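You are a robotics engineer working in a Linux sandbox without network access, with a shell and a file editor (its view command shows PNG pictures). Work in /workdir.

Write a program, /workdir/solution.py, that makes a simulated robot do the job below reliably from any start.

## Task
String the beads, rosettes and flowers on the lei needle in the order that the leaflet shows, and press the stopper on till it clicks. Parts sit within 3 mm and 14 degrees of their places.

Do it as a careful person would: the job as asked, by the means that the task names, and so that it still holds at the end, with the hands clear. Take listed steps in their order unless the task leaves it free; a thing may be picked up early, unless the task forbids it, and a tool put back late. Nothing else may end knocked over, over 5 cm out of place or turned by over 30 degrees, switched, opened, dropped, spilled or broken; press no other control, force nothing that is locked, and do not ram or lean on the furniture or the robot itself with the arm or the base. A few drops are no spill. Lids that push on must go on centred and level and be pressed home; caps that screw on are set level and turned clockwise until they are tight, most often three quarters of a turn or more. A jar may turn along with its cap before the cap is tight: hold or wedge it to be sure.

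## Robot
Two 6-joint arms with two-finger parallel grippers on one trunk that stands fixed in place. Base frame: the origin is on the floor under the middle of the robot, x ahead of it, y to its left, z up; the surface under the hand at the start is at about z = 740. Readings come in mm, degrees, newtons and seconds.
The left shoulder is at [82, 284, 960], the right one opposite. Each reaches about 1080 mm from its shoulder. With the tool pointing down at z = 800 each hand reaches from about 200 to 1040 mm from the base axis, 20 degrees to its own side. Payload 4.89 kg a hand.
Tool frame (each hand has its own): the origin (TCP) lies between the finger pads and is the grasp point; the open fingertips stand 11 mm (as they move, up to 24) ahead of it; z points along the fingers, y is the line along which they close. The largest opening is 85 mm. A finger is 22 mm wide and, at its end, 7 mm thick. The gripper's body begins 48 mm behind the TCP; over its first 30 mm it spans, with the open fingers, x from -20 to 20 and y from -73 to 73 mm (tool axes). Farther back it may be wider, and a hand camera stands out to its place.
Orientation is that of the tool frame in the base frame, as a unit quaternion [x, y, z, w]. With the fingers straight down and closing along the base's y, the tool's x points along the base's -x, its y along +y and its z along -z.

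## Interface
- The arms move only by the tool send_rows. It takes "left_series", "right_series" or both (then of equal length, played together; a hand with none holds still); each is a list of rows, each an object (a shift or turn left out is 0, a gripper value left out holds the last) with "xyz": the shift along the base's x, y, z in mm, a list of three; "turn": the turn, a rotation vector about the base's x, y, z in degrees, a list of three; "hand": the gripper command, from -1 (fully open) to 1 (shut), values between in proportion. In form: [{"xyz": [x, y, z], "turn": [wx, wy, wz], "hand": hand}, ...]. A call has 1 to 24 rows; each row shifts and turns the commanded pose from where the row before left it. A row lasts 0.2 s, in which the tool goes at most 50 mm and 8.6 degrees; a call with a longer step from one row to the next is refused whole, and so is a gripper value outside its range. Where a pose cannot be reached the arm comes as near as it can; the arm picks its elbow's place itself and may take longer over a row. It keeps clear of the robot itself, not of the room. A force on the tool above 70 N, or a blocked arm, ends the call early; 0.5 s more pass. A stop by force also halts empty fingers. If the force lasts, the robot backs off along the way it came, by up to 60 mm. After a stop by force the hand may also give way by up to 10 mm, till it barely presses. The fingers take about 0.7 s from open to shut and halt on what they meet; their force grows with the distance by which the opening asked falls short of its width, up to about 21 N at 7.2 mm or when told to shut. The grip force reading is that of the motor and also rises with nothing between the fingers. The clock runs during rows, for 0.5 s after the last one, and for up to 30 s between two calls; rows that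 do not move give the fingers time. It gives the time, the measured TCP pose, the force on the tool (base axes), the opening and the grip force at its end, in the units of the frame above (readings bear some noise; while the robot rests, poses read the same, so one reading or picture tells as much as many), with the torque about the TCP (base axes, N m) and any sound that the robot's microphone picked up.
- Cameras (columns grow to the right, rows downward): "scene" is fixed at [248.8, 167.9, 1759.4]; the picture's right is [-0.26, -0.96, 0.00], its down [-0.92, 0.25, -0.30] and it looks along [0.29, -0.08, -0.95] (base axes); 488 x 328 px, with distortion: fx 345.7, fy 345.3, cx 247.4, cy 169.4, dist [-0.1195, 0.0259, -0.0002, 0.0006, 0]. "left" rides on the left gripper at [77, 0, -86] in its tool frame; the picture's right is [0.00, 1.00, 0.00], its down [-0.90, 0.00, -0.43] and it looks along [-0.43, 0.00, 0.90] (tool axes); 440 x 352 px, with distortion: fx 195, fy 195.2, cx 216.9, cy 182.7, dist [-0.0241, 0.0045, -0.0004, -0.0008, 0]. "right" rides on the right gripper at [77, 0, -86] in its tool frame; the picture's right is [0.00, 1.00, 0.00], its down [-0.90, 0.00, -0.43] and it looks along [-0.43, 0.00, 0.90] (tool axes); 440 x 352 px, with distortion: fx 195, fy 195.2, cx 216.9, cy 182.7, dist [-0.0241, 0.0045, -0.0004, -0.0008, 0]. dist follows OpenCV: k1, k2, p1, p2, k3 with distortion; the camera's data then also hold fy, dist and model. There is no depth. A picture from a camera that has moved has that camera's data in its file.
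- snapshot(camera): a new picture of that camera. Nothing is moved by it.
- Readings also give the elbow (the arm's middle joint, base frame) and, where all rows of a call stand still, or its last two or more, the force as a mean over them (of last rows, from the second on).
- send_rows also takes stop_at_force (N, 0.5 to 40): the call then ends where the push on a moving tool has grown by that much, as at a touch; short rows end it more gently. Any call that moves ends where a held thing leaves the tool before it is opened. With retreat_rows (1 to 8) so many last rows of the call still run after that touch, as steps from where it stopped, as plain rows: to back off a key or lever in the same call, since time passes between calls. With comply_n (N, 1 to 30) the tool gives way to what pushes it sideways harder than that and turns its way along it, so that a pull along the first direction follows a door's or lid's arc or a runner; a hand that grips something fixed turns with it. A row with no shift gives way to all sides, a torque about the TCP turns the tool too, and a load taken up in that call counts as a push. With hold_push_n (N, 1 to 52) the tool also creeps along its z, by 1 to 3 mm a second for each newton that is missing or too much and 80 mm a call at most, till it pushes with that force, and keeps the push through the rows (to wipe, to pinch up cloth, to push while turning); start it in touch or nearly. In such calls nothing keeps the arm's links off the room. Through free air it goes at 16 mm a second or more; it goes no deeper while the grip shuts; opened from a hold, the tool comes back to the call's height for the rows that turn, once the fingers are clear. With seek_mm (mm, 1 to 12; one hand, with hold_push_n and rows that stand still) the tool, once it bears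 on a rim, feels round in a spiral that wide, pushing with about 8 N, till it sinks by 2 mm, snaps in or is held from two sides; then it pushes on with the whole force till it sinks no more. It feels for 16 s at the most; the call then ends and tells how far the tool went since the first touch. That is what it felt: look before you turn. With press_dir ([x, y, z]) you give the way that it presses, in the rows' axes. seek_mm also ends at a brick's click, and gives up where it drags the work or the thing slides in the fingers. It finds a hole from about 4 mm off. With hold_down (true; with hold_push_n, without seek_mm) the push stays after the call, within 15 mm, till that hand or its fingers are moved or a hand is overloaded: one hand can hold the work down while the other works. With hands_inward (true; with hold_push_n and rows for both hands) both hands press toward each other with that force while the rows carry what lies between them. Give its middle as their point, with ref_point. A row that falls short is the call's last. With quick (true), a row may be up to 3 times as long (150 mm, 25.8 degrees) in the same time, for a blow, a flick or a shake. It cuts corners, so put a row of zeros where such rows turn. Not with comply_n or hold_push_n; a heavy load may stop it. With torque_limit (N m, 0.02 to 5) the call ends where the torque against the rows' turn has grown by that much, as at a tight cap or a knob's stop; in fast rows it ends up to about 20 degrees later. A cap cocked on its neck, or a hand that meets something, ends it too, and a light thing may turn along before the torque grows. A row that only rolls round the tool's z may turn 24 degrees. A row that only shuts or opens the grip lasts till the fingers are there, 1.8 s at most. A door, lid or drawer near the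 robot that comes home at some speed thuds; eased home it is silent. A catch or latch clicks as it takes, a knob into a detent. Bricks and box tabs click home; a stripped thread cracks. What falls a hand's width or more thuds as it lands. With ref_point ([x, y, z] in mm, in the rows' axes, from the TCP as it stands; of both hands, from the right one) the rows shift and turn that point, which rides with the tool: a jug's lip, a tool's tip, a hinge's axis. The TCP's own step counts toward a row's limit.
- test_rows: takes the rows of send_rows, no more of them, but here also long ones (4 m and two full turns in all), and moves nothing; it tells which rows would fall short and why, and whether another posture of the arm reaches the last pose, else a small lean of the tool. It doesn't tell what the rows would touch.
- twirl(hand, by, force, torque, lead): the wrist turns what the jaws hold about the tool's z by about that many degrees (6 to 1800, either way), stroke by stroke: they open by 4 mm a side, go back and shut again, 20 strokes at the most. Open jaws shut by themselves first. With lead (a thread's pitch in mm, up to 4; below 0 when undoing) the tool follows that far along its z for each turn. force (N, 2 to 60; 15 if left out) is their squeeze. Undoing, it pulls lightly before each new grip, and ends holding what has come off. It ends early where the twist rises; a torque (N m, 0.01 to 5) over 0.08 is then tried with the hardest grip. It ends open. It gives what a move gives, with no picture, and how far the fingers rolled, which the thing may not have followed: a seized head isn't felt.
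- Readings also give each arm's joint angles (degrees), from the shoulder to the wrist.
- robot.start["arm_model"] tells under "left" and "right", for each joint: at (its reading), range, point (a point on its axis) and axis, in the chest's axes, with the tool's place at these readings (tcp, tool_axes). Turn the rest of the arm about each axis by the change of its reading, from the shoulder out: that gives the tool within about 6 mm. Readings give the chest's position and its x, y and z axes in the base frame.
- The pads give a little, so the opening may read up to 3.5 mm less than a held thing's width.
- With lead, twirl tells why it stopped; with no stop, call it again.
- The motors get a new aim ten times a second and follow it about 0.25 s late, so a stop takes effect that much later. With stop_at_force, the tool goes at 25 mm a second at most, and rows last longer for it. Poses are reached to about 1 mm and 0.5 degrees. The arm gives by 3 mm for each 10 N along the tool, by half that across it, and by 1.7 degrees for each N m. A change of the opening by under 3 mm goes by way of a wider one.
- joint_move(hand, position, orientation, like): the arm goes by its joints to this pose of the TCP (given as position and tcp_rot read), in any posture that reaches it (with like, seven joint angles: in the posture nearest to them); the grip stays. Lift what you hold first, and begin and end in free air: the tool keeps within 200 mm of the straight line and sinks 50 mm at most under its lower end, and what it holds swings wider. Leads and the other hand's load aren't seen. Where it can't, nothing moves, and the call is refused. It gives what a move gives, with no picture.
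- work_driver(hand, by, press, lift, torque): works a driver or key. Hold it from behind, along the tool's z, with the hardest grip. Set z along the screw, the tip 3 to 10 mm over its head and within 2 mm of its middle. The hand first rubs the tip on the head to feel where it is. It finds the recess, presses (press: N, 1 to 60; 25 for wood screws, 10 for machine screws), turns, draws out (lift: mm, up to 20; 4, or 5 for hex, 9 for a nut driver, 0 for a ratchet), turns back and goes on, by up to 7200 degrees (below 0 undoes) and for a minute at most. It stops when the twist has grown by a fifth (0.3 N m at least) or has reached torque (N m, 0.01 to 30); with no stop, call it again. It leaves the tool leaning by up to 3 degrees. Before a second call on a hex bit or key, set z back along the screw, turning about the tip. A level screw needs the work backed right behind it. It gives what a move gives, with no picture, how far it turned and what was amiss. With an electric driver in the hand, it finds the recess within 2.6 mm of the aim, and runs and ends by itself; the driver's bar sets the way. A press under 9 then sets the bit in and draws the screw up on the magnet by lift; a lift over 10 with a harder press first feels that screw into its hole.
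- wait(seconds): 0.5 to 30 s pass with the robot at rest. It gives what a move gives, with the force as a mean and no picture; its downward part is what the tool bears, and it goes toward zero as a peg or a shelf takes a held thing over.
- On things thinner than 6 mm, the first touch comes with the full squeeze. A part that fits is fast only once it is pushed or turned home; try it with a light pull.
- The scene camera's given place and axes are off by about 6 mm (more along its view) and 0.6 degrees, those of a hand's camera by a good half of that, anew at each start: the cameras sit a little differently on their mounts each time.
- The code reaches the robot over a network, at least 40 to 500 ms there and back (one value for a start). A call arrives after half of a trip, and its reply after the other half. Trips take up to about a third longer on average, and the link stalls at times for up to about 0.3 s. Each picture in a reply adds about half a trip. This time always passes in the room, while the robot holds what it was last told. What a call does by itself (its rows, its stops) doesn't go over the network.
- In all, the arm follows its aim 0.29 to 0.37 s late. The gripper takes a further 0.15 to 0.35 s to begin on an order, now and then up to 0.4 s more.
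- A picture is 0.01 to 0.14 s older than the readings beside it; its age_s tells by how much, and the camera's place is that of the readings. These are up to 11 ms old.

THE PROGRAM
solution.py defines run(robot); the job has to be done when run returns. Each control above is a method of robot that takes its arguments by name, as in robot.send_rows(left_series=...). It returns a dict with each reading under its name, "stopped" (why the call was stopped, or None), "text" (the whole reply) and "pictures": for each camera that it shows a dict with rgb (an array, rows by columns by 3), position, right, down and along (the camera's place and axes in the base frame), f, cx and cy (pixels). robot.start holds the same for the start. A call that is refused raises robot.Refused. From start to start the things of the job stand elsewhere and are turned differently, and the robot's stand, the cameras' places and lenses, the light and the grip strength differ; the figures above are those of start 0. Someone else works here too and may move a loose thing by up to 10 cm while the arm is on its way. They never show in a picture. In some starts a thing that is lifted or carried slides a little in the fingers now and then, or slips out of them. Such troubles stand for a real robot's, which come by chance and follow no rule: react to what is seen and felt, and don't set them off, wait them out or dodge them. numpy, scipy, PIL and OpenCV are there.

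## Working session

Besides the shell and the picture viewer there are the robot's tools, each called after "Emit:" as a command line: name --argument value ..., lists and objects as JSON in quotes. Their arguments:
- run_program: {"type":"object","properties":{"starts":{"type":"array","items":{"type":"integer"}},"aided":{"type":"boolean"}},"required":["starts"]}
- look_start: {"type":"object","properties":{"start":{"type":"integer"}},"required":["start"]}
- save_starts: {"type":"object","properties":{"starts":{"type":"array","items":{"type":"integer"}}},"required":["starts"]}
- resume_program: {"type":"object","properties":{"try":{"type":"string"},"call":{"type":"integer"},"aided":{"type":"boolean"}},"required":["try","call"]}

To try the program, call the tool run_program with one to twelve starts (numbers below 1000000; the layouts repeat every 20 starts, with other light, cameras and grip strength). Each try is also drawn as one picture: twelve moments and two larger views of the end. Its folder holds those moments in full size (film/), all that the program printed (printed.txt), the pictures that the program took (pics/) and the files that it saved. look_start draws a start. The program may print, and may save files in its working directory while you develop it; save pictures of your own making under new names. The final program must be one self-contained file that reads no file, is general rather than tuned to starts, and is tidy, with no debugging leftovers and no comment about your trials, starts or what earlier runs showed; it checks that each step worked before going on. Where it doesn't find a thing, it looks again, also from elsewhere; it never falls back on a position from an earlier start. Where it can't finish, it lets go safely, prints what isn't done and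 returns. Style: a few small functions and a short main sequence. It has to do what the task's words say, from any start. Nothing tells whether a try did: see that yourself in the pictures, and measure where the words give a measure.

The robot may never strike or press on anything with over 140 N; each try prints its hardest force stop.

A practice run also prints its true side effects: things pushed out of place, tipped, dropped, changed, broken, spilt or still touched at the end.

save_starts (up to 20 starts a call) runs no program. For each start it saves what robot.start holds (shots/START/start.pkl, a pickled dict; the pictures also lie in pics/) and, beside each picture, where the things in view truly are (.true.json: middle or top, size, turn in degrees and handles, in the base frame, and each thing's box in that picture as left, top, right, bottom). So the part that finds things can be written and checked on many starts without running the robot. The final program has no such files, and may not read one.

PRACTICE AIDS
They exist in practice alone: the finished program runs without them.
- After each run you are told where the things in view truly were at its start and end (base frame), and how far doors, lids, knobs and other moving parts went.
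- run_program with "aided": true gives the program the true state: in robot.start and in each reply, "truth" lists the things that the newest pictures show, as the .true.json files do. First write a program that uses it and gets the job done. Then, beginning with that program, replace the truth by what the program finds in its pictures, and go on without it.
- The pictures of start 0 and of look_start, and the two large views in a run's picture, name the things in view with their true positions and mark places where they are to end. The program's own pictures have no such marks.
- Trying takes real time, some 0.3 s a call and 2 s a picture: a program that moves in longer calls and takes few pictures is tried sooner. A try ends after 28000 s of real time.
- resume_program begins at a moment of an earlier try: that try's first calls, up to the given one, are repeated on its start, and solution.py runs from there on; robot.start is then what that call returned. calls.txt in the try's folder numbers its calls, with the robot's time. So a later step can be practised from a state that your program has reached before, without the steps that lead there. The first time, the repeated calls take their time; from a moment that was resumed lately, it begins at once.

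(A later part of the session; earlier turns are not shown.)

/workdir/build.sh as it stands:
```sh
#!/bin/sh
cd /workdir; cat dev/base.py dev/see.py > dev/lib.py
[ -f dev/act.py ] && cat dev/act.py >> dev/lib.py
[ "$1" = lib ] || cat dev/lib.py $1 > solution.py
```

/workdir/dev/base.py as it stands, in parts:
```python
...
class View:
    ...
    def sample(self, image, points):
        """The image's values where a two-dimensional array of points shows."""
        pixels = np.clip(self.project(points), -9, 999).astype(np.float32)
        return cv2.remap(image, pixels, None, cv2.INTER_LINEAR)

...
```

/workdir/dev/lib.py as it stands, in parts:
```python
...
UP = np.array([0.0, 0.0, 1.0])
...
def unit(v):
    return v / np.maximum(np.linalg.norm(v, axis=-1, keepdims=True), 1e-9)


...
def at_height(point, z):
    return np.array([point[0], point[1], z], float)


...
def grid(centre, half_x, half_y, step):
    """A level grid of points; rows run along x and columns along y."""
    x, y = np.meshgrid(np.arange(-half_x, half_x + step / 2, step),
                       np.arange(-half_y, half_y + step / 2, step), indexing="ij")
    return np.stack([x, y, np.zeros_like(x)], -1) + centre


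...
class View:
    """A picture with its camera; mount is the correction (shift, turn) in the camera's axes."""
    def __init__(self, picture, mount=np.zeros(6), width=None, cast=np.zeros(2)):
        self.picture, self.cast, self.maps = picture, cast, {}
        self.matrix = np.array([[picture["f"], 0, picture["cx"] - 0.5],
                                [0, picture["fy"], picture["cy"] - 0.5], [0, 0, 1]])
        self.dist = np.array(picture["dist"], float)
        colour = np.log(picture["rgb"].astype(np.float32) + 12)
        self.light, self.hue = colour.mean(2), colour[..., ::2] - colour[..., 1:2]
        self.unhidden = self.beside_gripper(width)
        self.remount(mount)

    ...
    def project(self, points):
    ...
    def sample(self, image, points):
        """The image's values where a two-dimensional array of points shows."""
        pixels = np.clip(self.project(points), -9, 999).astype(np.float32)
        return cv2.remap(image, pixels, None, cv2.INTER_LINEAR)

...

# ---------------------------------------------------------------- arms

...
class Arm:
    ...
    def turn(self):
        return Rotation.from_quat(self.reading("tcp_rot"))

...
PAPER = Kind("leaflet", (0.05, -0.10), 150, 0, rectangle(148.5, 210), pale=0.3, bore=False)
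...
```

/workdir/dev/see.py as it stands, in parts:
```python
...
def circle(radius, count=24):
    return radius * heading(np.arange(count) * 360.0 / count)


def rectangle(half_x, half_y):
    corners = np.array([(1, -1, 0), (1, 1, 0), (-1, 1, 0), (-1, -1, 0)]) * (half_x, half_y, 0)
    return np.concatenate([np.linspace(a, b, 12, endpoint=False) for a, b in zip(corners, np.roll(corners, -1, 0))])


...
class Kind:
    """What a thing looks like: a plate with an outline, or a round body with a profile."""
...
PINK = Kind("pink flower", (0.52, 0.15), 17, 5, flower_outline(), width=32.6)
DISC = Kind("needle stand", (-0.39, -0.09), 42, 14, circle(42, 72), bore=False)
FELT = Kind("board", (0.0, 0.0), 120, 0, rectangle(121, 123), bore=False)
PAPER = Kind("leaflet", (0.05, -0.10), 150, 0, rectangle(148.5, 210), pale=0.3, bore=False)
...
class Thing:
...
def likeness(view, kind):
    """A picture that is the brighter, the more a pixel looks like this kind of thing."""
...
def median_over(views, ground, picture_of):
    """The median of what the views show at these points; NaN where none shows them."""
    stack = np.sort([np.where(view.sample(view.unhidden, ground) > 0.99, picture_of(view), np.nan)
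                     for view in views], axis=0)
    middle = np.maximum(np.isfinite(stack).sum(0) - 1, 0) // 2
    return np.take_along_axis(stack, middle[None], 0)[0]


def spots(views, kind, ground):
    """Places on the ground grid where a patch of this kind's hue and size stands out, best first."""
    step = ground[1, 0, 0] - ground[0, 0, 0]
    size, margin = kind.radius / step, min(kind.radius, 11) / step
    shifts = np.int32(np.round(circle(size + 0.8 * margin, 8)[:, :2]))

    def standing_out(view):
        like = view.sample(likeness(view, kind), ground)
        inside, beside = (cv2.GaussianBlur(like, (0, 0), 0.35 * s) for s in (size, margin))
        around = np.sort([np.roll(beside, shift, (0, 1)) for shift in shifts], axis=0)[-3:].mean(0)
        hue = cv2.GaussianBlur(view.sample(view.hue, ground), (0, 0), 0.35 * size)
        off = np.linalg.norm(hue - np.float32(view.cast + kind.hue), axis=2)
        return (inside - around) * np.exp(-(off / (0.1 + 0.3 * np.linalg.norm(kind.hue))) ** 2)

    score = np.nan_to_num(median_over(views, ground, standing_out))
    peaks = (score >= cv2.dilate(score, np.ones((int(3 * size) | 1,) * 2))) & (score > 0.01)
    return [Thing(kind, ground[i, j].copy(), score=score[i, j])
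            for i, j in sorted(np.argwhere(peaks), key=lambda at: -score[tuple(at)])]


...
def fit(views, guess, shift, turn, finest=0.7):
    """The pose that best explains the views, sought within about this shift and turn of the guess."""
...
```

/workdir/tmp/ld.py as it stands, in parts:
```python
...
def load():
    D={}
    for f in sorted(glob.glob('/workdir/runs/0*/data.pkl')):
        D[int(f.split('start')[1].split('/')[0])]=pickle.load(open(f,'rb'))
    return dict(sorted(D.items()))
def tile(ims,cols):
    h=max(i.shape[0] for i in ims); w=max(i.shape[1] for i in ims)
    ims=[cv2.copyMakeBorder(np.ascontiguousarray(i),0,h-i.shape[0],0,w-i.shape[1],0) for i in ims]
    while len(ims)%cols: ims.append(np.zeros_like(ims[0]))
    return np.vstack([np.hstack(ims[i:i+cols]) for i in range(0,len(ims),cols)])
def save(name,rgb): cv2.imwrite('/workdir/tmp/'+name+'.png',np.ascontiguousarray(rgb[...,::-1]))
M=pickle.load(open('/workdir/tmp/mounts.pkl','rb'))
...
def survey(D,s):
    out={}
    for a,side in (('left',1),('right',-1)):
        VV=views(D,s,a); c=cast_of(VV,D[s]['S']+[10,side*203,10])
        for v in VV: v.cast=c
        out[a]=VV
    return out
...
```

View /workdir/tmp/o.png

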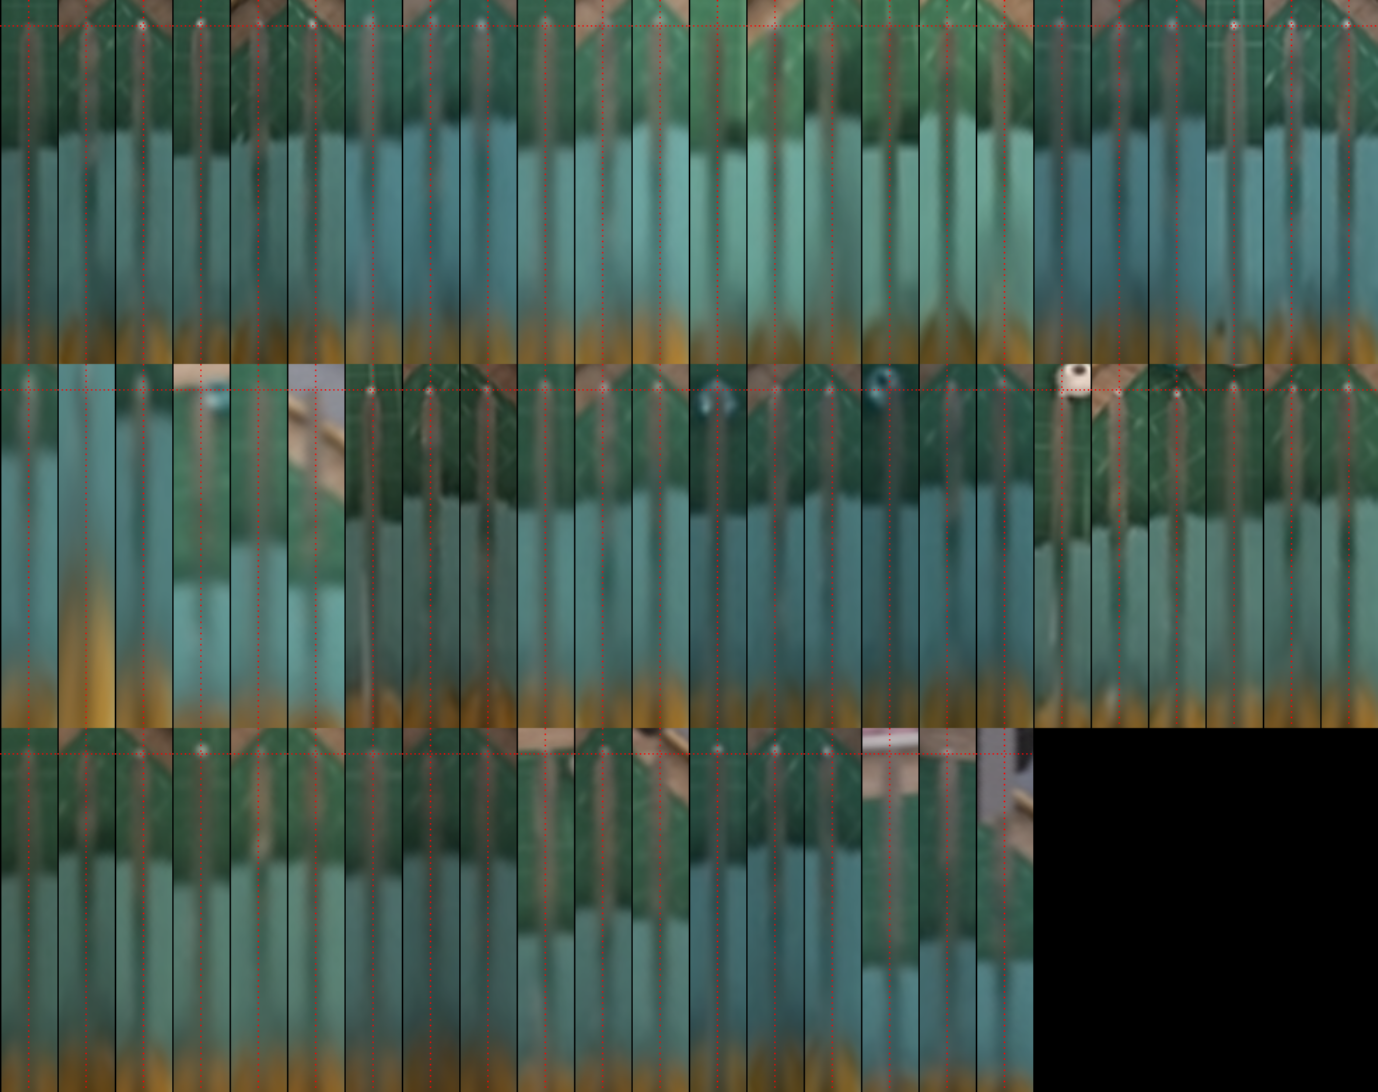

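```bash
cd /workdir
python - <<'E'
s=open('dev/base.py').read()
i=s.index('# ---------------------------------------------------------------- arms')
s=s[:i].rstrip()+'\n'
s=s.replace('''        self.light, self.hue = colour.mean(2), colour[..., ::2] - colour[..., 1:2]
''','''        self.light, self.hue = colour.mean(2), colour[..., ::2] - colour[..., 1:2]
''')
open('dev/base.py','w').write(s)
s=open('dev/see.py').read()
s=s.replace('''DISC = Kind("needle stand", (-0.39, -0.09), 42, 14, circle(42, 72), bore=False)
''','''PEG = Kind("peg", (0.16, -0.28), 6, 6)
DISC = Kind("needle stand", (-0.39, -0.09), 42, 4, circle(42, 72), bore=False)
MAT = Kind("mat", (-0.48, -0.27), 60, 0, rectangle(125, 60), bore=False)
''')
s+='''

def needle_line(views, foot, low, high):
    """Where, near the foot, the views show a thin upright shaft between these heights."""
    nearby, offsets, total = grid(foot, 2.5, 2.5, 0.05).reshape(-1, 3), np.arange(-70, 71) / 10, 0
    for view in views:
        aside = unit(np.cross(UP, foot - view.eye))
        points = np.linspace(at_height(foot, low), at_height(foot, high), 30)[:, None] + offsets[:, None] * aside
        strip = view.sample(np.dstack([view.hue, 0.5 * view.light]), points)
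        ridge = np.sum((strip[:, 26:-26] - strip[:, :-52]) * (strip[:, 26:-26] - strip[:, 52:]), 2)
        ridge = (ridge / (np.abs(ridge) + 0.03)).mean(0)
        total = total + np.interp((nearby - foot) @ aside, offsets[26:-26], cv2.blur(ridge, (1, 11))[:, 0])
    return nearby[np.argmax(total - 0.01 * np.sum((nearby - foot) ** 2, 1))]
'''
open('dev/see.py','w').write(s)
E
./build.sh lib; cd tmp; cat > a.py <<'E'
from ld import *
import lib,dataclasses
D=load(); ims=[]
for s,d in D.items():
    S=d['S']; W=survey(D,s); VV=W['left']+W['right']
    sp=spots(VV,DISC,grid(S+[10,0,17],200,300,4))
    line=f"{s} disc {[(tuple(np.int32(p.centre-S)[:2].tolist()),round(float(p.score),2)) for p in sp[:2]]}"
    f=fit(VV,sp[0],(5,5,3),(0,0,0)); line+=f' {f.centre-S} {np.median(f.score):.2f}'
    for k,c,sh in ((MAT,(10,0,3),(20,20,0)),(FELT,(10,203,10),(30,30,0)),(FELT,(10,-203,10),(30,30,0))):
        f=fit(VV[1:4]+VV[10:13],Thing(k,S+c),sh,(0,0,8),1.2); line+=f' | {(f.centre-S)[:2].round(1)} {f.turn.as_rotvec(degrees=True)[2]:.1f} {f.score.max():.2f}'
    print(line)
    pg=spots(VV,PEG,grid(S+[10,0,13],140,340,2)); print('    pegs',[(tuple(np.int32(p.centre-S)[:2].tolist()),round(float(p.score),2)) for p in pg[4:9]])
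    if s in (22,32): continue
    for a in ('left','right'):
        V=[View(p,M[s,b][0],85,W[b][0].cast) for b,p in d['needle'] if b==a]
        f=fit(V,Thing(DISC,S+[2,-2,15]),(4,4,3),(0,0,0))
        n=needle_line(V,f.centre,850,892)
        print('    ',a,f.centre-S,(n-f.centre)[:2],[(needle_line([V[0],V[k]],f.centre,lo,892)-n)[:2].round(2).tolist() for k in (1,2) for lo in (850,880)])
E
python a.py
```

```text
Traceback (most recent call last):
  File "/workdir/tmp/a.py", line 8, in <module>
    f=fit(VV,sp[0],(5,5,3),(0,0,0)); line+=f' {f.centre-S} {np.median(f.score):.2f}'
             ~~^^^
IndexError: list index out of range
```

```bash
cd /workdir/tmp; cat > b.py <<'E'
from ld import *
D=load(); s=20; S=D[s]['S']; W=survey(D,s); VV=W['left']+W['right']
g=grid(S+[0,0,17],120,120,1)
out=[]
for v in (VV[1],VV[3],VV[10]):
    out.append(v.sample(v.picture['rgb'],g))
    l=v.sample(likeness(v,DISC),g); out.append(np.uint8(np.clip(255+l*800,0,255))[...,None].repeat(3,2))
    print(v.cast,l[120,120:190:4], v.sample(v.hue,g)[120,140]-v.cast)
save('o',tile(out,6))
E
python b.py
```

```text
[-0.01  0.05] [-0.92 -0.65 -0.04 -0.   -0.   -0.   -0.01 -0.   -0.   -0.   -0.01 -0.03 -0.12 -0.14 -0.15 -0.15 -0.17 -0.29] [-0.4  -0.09]
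[-0.01  0.05] [-1.05 -0.52 -0.05 -0.01 -0.01 -0.01 -0.01 -0.01 -0.01 -0.01 -0.01 -0.02 -0.11 -0.17 -0.17 -0.17 -0.18 -0.25] [-0.39 -0.09]
[0.01 0.03] [-0.91 -0.97 -0.58 -0.26 -0.08 -0.08 -0.05 -0.06 -0.05 -0.06 -0.08 -0.12 -0.16 -0.2  -0.19 -0.18 -0.2  -0.22] [-0.29 -0.14]
```

View /workdir/tmp/o.png

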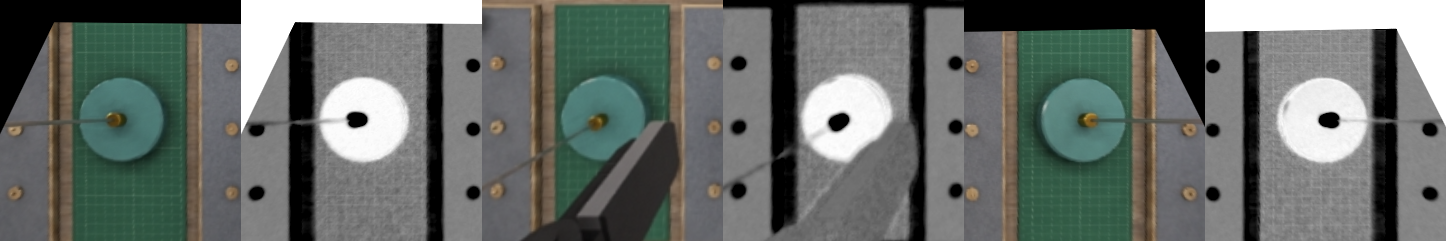

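```bash
cd /workdir; python - <<'E'
s=open('dev/see.py').read()
i=s.index('    size, margin = kind'); j=s.index('    score = np.nan_to_num')
s=s[:i]+'''    size, margin = kind.radius / step, 0.8 * min(kind.radius, 11) / step

    def on_ring(picture, radius):
        smooth = cv2.GaussianBlur(picture, (0, 0), 0.4 * margin)
        return np.array([np.roll(smooth, shift, (0, 1)) for shift in np.int32(np.round(circle(radius, 8)[:, :2]))])

    def standing_out(view):
        like, hue = view.sample(likeness(view, kind), ground), view.sample(view.hue, ground)
        lead = on_ring(like, size - margin).mean(0) - np.sort(on_ring(like, size + margin), 0)[-3:].mean(0)
        off = np.linalg.norm(on_ring(hue, size - margin).mean(0) - np.float32(view.cast + kind.hue), axis=2)
        return lead * np.exp(-(off / (0.1 + 0.3 * np.linalg.norm(kind.hue))) ** 2)

'''+s[j:]
s=s.replace('42, 4, circle(42, 72)','42, 10, circle(42, 72)')
open('dev/see.py','w').write(s)
s=open('dev/base.py').read()
s=s.replace("cv2.INTER_LINEAR)","cv2.INTER_LINEAR, borderMode=cv2.BORDER_REPLICATE)")
open('dev/base.py','w').write(s)
E
./build.sh lib; cd tmp; python a.py | cut -c1-230
```

```text
20 disc [((-6, 4), 0.07)] [-0.54 -0.13 10.78] 0.21 | [ 9.1 -0.4] 0.2 0.50 | [ 12.  202.5] 0.2 0.43 | [  11.2 -203.6] -0.0 0.55
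    pegs [((-54, -114), 0.07), ((8, 110), 0.06), ((-66, -334), 0.02), ((66, -334), 0.02), ((-92, -334), 0.02)]
     left [-1.65 -0.04 14.52] [0.6 0.1] [[-0.05, 0.2], [-0.25, 0.25], [0.4, 0.15], [0.45, 0.2]]
     right [-0.49 -1.15 13.88] [ 0.9 -0.2] [[-0.5, 0.35], [-0.3, 0.2], [0.2, 0.25], [-0.15, 0.1]]
22 disc [((-2, 0), 0.06)] [-0.66  0.61 10.89] 0.22 | [10.3  0.6] 0.1 0.58 | [  8.1 203.3] 0.2 0.64 | [   6.1 -212. ] -3.6 0.57
    pegs [((-52, -116), 0.07), ((8, 110), 0.06), ((-70, -4), 0.03), ((-14, -338), 0.03), ((-64, -336), 0.03)]
23 disc [((-2, -4), 0.07)] [-1.11  2.1  10.71] 0.20 | [7.7 2.1] 0.0 0.49 | [  9.6 204.8] 0.1 0.53 | [  10.5 -201.4] 0.2 0.48
    pegs [((74, -108), 0.07), ((10, 112), 0.06), ((-48, 334), 0.03), ((-68, 334), 0.03), ((48, 334), 0.02)]
     left [-1.24  2.56 16.7 ] [ 1.25 -0.65] [[0.0, 0.0], [-0.15, 0.0], [-0.15, -0.1], [-0.4, -0.1]]
     right [-2.26  0.79 16.21] [0.9  0.15] [[0.1, 0.0], [0.05, 0.05], [-0.05, -0.1], [-0.15, -0.05]]
24 disc [((-2, 4), 0.09)] [-0.3   0.19 12.35] 0.24 | [ 9.9 -0.3] -0.1 0.50 | [ 11.4 202.2] 0.1 0.60 | [  10.4 -202.6] 0.1 0.60
    pegs [((10, 108), 0.07), ((-54, -112), 0.07), ((110, -74), 0.02), ((-98, -78), 0.02), ((86, -74), 0.02)]
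     left [-0.41 -0.47 14.86] [ 0.8 -0.4] [[-0.3, 0.15], [-0.2, -0.05], [0.05, 0.05], [-0.25, -0.05]]
     right [-0.41  0.47 13.88] [ 0.7 -0. ] [[-0.7, 0.3], [-0.6, 0.2], [0.25, 0.25], [0.3, 0.2]]
25 disc [((-6, -4), 0.07)] [-0.35  0.59 11.88] 0.23 | [9.8 0.6] 0.0 0.51 | [ 11.8 203.2] 0.2 0.59 | [   9.4 -202.4] 0.1 0.62
    pegs [((-54, -110), 0.06), ((10, 112), 0.06), ((82, -52), 0.03), ((-96, -78), 0.02), ((-16, 334), 0.02)]
     left [-0.16  0.96 16.3 ] [ 1.   -0.45] [[-0.4, 0.2], [-0.5, 0.1], [0.1, 0.05], [0.0, 0.0]]
     right [-0.95  0.53 13.81] [0.65 0.1 ] [[-0.05, 0.05], [-0.15, 0.0], [0.15, 0.0], [0.0, -0.05]]
27 disc [((-6, -4), 0.06)] [-0.74  1.07 10.39] 0.20 | [9.4 1.6] 0.0 0.45 | [  9.5 204.1] -0.2 0.52 | [  10.8 -201.7] 0.0 0.50
    pegs [((-56, -110), 0.07), ((10, 112), 0.07), ((-70, 334), 0.03), ((-50, 334), 0.03), ((42, 334), 0.03)]
     left [-1.87  0.66 19.  ] [0.8 1. ] [[-0.75, -1.1], [-0.9, -1.2], [-0.3, -0.45], [-0.25, -0.3]]
     right [-2.06 -0.74 17.22] [1.4  0.85] [[-0.9, -0.05], [-0.9, 0.0], [-0.15, 0.0], [-3.9, -0.85]]
28 disc [((2, 0), 0.06)] [ 0.18  1.75 10.24] 0.23 | [10.8  1.5] -0.2 0.47 | [ 11.7 204.6] -0.4 0.59 | [   8.2 -201.2] 0.0 0.48
    pegs [((74, -108), 0.07), ((10, 112), 0.07), ((-50, 334), 0.03), ((-20, 334), 0.02), ((-66, 334), 0.02)]
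     left [ 0.42  1.89 12.71] [ 0.45 -0.15] [[0.35, -0.1], [-0.05, 0.0], [-0.4, -0.2], [-0.35, -0.05]]
     right [-1.54  0.58 15.72] [ 0.9  -0.05] [[0.25, -0.1], [0.25, -0.1], [-0.45, -0.2], [-0.35, -0.15]]
29 disc [((-2, 0), 0.06)] [-0.5   0.46 10.98] 0.21 | [9.7 0.2] -0.0 0.49 | [  7.2 203. ] 0.1 0.54 | [  10.5 -203.1] 0.0 0.52
    pegs [((-54, -112), 0.06), ((8, 110), 0.06), ((-98, -78), 0.04), ((-92, -334), 0.02), ((-64, -334), 0.02)]
     left [-1.77  0.36 15.19] [ 0.95 -0.1 ] [[-0.05, -0.05], [-0.25, 0.0], [-0.25, -0.1], [-0.2, 0.0]]
     right [-1.01 -1.21 17.06] [1.35 0.55] [[-0.25, 0.15], [-0.45, 0.15], [0.0, 0.05], [0.0, 0.05]]
31 disc [((-2, -4), 0.08)] [ 0.01  0.41 12.41] 0.28 | [9.3 0.3] 0.0 0.53 | [ 12.2 202.5] 0.2 0.59 | [   7.8 -202.6] -0.2 0.57
    pegs [((74, -108), 0.07), ((10, 108), 0.07), ((108, 2), 0.03), ((118, 76), 0.02), ((120, -334), 0.02)]
     left [ 0.46 -1.04 12.24] [ 0.1  -0.05] [[0.0, -0.05], [-0.1, 0.05], [-0.1, -0.05], [-0.1, 0.05]]
     right [-0.46  0.77 13.9 ] [ 0.65 -0.15] [[-0.05, 0.05], [-0.3, 0.15], [0.0, 0.05], [-0.2, 0.15]]
32 disc [((-2, -4), 0.08)] [-1.08  1.67 11.3 ] 0.28 | [8.3 1.4] 0.1 0.47 | [ 11.9 205. ] 0.1 0.44 | [   8.4 -201.5] 0.0 0.61
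    pegs [((-54, -110), 0.05), ((10, 112), 0.05), ((46, 334), 0.02), ((-48, 334), 0.02), ((-68, 334), 0.02)]
34 disc [((-2, 0), 0.06)] [-0.67  0.23 11.95] 0.23 | [9.9 0.2] -0.1 0.48 | [  6.8 203. ] 0.1 0.52 | [   7.6 -202.5] 0.2 0.51
    pegs [((-54, -112), 0.07), ((10, 112), 0.07), ((-64, -334), 0.02), ((6, -334), 0.02), ((-12, -334), 0.02)]
     left [-1.27 -0.18 14.45] [ 0.65 -0.2 ] [[-0.35, 0.2], [-0.25, 0.1], [0.25, 0.1], [0.0, 0.0]]
     right [-0.47 -0.27 14.86] [0.95 0.25] [[-0.3, 0.1], [-0.4, 0.15], [-0.1, 0.05], [-0.1, 0.05]]
36 disc [((2, 0), 0.05)] [ 0.34  0.57 13.01] 0.21 | [10.2  0.4] 0.0 0.50 | [ 12.5 202.6] -0.0 0.47 | [  10.2 -202.3] -0.0 0.59
    pegs [((-54, -110), 0.07), ((10, 110), 0.06), ((116, 30), 0.02), ((52, 74), 0.01), ((-100, -76), 0.01)]
     left [ 0.04 -0.34 16.01] [ 0.85 -0.  ] [[-0.5, 0.1], [-0.65, 0.1], [0.1, 0.05], [-0.1, 0.0]]
     right [-1.07  0.29 15.37] [0.95 0.2 ] [[-0.3, 0.05], [-0.55, 0.15], [-0.25, -0.05], [-3.45, 0.3]]
39 disc [((-2, -4), 0.07)] [-0.17  0.47 11.17] 0.23 | [9.8 0.7] -0.0 0.49 | [ 12.4 203.6] -0.2 0.45 | [  11.6 -202.3] -0.1 0.55
    pegs [((74, -108), 0.07), ((10, 112), 0.06), ((-50, 334), 0.02), ((116, 334), 0.02), ((-16, 334), 0.02)]
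     left [-1.24  1.31 16.12] [ 1.15 -0.25] [[-0.65, 0.15], [-1.1, 0.35], [0.05, 0.05], [0.25, 0.25]]
     right [-1.75 -0.68 15.99] [1.3  0.55] [[-0.85, 0.05], [-0.85, -0.05], [-0.3, -0.05], [-3.8, -0.05]]
```

```bash
cd /workdir/tmp; cat > a.py <<'E'
from ld import *
import lib,dataclasses
D=load()
R={}
for s in (20,23,24,29,31,34):
    d=D[s]; S=d['S']; W=survey(D,s); VV=W['left']+W['right']; V=VV[1:4]+VV[10:13]
    for h in (117,119,121,123,125):
        for ax in (0,1):
            k=dataclasses.replace(FELT,outline=rectangle(*((h,123),(121,h))[ax]))
            f=fit(V,Thing(k,S+(10,203,10)),(6,6,0),(0,0,2),1.2); R.setdefault((ax,h),[]).append(f.score.sum())
    # leaflet
    g=grid(S+[200,0,0],90,400,2)
    t=Thing(PAPER,S+(175+74,0,128.6),Rotation.from_euler('y',-60,degrees=True))
    t0=time.time()
    for rep in range(3):
        f=fit(VV[0:3]+VV[9:12],t,(40,150,0),(0,0,8),1.5)
        print(s,f.centre-S,f.turn.as_euler('ZYX',degrees=True),f.score,round(time.time()-t0,1))
for k,v in sorted(R.items()): print(k,np.mean(v).round(2))
E
python a.py
```

```text
20 [253.3   83.35 128.6 ] [ -0.77 -60.    -0.  ] [0.12 0.15 0.15 0.17 0.19 0.22] 0.2
20 [252.9   57.54 128.6 ] [ -1.1 -60.   -0. ] [0.06 0.19 0.18 0.21 0.22 0.19] 0.4
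20 [253.05  76.59 128.6 ] [ -0.87 -60.     0.  ] [0.13 0.21 0.14 0.17 0.16 0.22] 0.6
23 [198.13  63.51 128.6 ] [ 12.35 -60.    -0.  ] [0.06 0.07 0.06 0.14 0.09 0.07] 0.3
23 [245.64  66.45 128.6 ] [  0.28 -60.    -0.  ] [0.15 0.17 0.14 0.15 0.12 0.17] 0.5
23 [197.99  63.66 128.6 ] [ 12.36 -60.    -0.  ] [0.06 0.07 0.06 0.14 0.09 0.07] 0.7
24 [208.81   4.62 128.6 ] [  0.08 -60.    -0.  ] [0.13 0.12 0.18 0.18 0.23 0.19] 0.2
24 [208.81   4.71 128.6 ] [  0.02 -60.    -0.  ] [0.13 0.12 0.17 0.18 0.23 0.19] 0.4
24 [208.97   5.17 128.6 ] [  0.23 -60.    -0.  ] [0.14 0.11 0.18 0.2  0.22 0.18] 0.7
29 [206.85 115.94 128.6 ] [  1.56 -60.    -0.  ] [0.09 0.13 0.11 0.12 0.08 0.11] 0.3
29 [207.59 109.44 128.6 ] [ -0.03 -60.    -0.  ] [0.12 0.14 0.12 0.15 0.16 0.15] 0.5
29 [208.21 110.62 128.6 ] [  0.44 -60.    -0.  ] [0.13 0.16 0.14 0.15 0.17 0.17] 0.7
31 [215.42  68.6  128.6 ] [ -2.98 -60.     0.  ] [0.15 0.18 0.14 0.09 0.08 0.09] 0.2
31 [215.54  68.59 128.6 ] [ -3.01 -60.    -0.  ] [0.15 0.17 0.14 0.09 0.08 0.09] 0.4
31 [213.72  57.88 128.6 ] [ -2.42 -60.    -0.  ] [0.07 0.18 0.09 0.14 0.12 0.08] 0.6
34 [207.38  73.62 128.6 ] [ -0.32 -60.     0.  ] [0.18 0.18 0.1  0.16 0.13 0.21] 0.2
34 [287.61 103.45 128.6 ] [ -0.26 -60.    -0.  ] [0.13 0.16 0.13 0.14 0.17 0.23] 0.5
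34 [206.29  68.01 128.6 ] [ -0.77 -60.    -0.  ] [0.11 0.11 0.12 0.13 0.15 0.19] 0.7
(0, 117) 1.76
(0, 119) 1.89
(0, 121) 2.07
(0, 123) 2.04
(0, 125) 1.79
(1, 117) 1.66
(1, 119) 1.67
(1, 121) 1.73
(1, 123) 2.07
(1, 125) 2.01
```

```bash
cd /workdir; sed -i 's/rectangle(121, 123)/rectangle(122, 124)/' dev/see.py; ./build.sh lib; cd tmp; cat > a.py <<'E'
from ld import *
import lib,dataclasses
D=load()
ims=[]
def find_leaflet(views,middle):
    ground=grid(middle+(215,0,0),80,500,2)
    off=median_over(views,ground,lambda v: np.linalg.norm(v.sample(v.hue,ground)-v.cast-PAPER.hue,axis=2))
    paper=cv2.morphologyEx(np.uint8(off<0.05),cv2.MORPH_OPEN,np.ones((3,3)))
    n,lab,st,_=cv2.connectedComponentsWithStats(paper)
    return off,paper,lab==1+np.argmax(st[1:,4]),ground
for s,d in D.items():
    S=d['S']; W=survey(D,s); VV=W['left']+W['right']
    off,paper,big,g=find_leaflet(VV[:4]+VV[9:13],S+(10,0,0))
    ims.append(np.hstack([np.uint8(np.clip(np.nan_to_num(off,nan=1)*1200,0,255)),paper*100+big*np.uint8(155)])[::-1,:,None].repeat(3,2))
save('o',tile(ims,1))
E
python a.py
```

```text
(no output)
```

View /workdir/tmp/o.png

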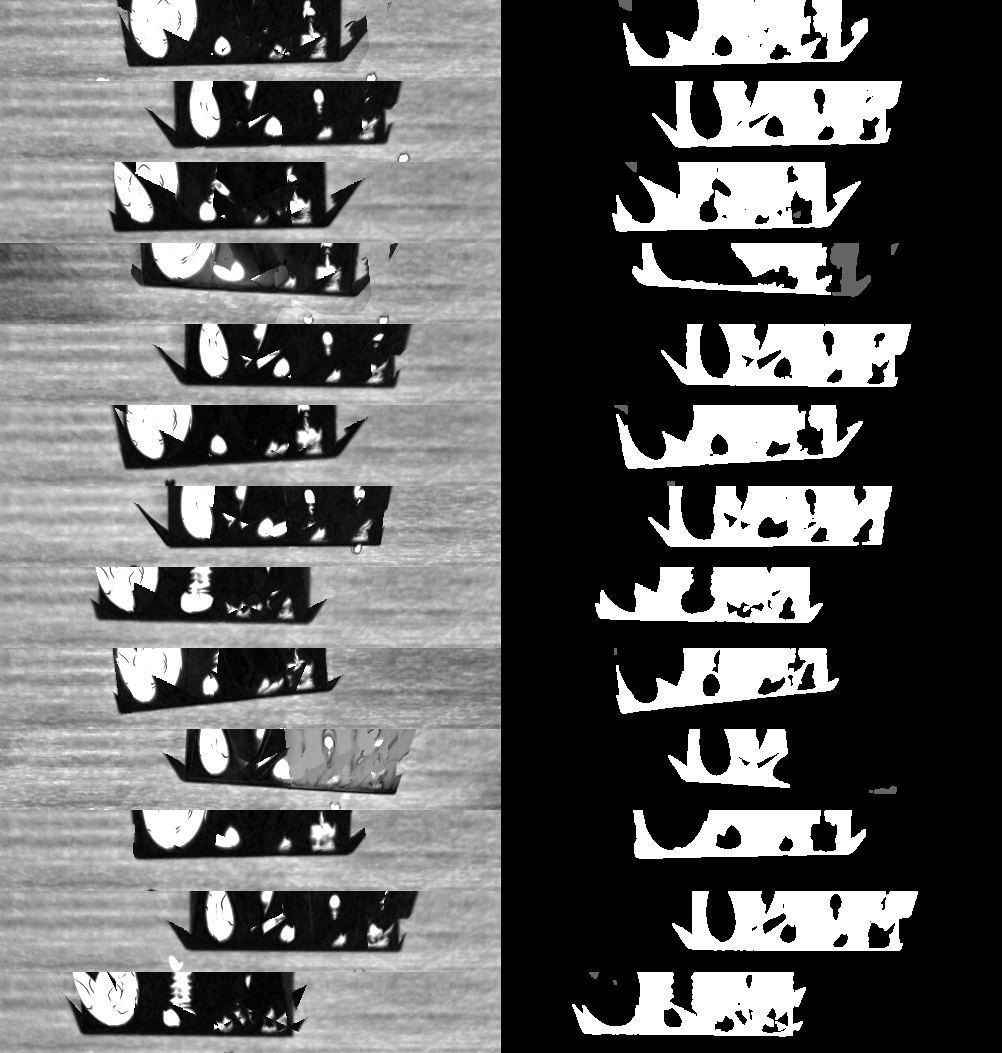

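```bash
cd /workdir/tmp; cat > a.py <<'E'
from ld import *
import lib,dataclasses
D=load()
K=dataclasses.replace(PAPER,hue=(-0.05,0.05),pale=0,radius=30)
ims=[]
for s,d in D.items():
    S=d['S']; W=survey(D,s); VV=W['left']+W['right']
    t=Thing(K,S+(185+74,0,128.6),Rotation.from_euler('y',-60,degrees=True)); line=str(s)
    for rep in range(3):
        f=fit(VV[0:4]+VV[9:13],t,(30,150,0),(0,0,8),2)
        line+=f" | {(f.centre-S)[:2].round(0)} {f.turn.as_euler('ZYX',degrees=True)[0]:.1f} {f.score.mean():.2f}"
    print(line)
    for v in (VV[0],VV[10]):
        im=v.picture['rgb'].copy(); cv2.polylines(im,[np.int32(v.project(f.centre+f.turn.apply(K.outline)))],True,(255,0,0)); ims.append(im[::-1,::-1][:260])
save('o',cv2.resize(tile(ims,6),None,fx=.55,fy=.55,interpolation=cv2.INTER_AREA))
E
python a.py
```

```text
20 | [251. -34.] -1.4 0.15 | [251. -34.] -1.5 0.15 | [251. -34.] -1.4 0.15
22 | [251.  63.] -0.7 0.14 | [251.  63.] -0.8 0.14 | [251.  63.] -0.7 0.14
23 | [244. -62.] -0.9 0.15 | [244. -62.] -0.9 0.15 | [244. -62.] -1.0 0.15
24 | [282.  -2.] 2.6 0.14 | [282.  -2.] 2.7 0.14 | [282.  -2.] 2.8 0.14
25 | [254.  77.] 0.5 0.14 | [254.  77.] 0.5 0.14 | [254.  77.] 0.5 0.14
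27 | [262. -39.] -3.0 0.13 | [262. -45.] -3.4 0.13 | [262. -39.] -3.0 0.13
28 | [258.  43.] -0.1 0.15 | [259.  43.] -0.6 0.16 | [258.  43.] -0.5 0.16
29 | [269. -97.] 0.8 0.13 | [269. -97.] 0.9 0.13 | [269. -97.] 0.9 0.13
31 | [270. -59.] -6.0 0.15 | [270. -59.] -6.0 0.15 | [270. -59.] -5.9 0.15
32 | [261.  79.] 3.2 0.17 | [261.  80.] 3.2 0.17 | [261.  80.] 3.1 0.17
34 | [286. -13.] -0.6 0.14 | [286. -13.] -0.7 0.15 | [286. -13.] -0.8 0.15
36 | [259.  89.] 0.1 0.14 | [259.  88.] 0.2 0.14 | [259.  88.] 0.2 0.14
39 | [ 252. -125.] 0.7 0.14 | [ 252. -125.] 0.7 0.14 | [ 252. -125.] 0.7 0.14
```

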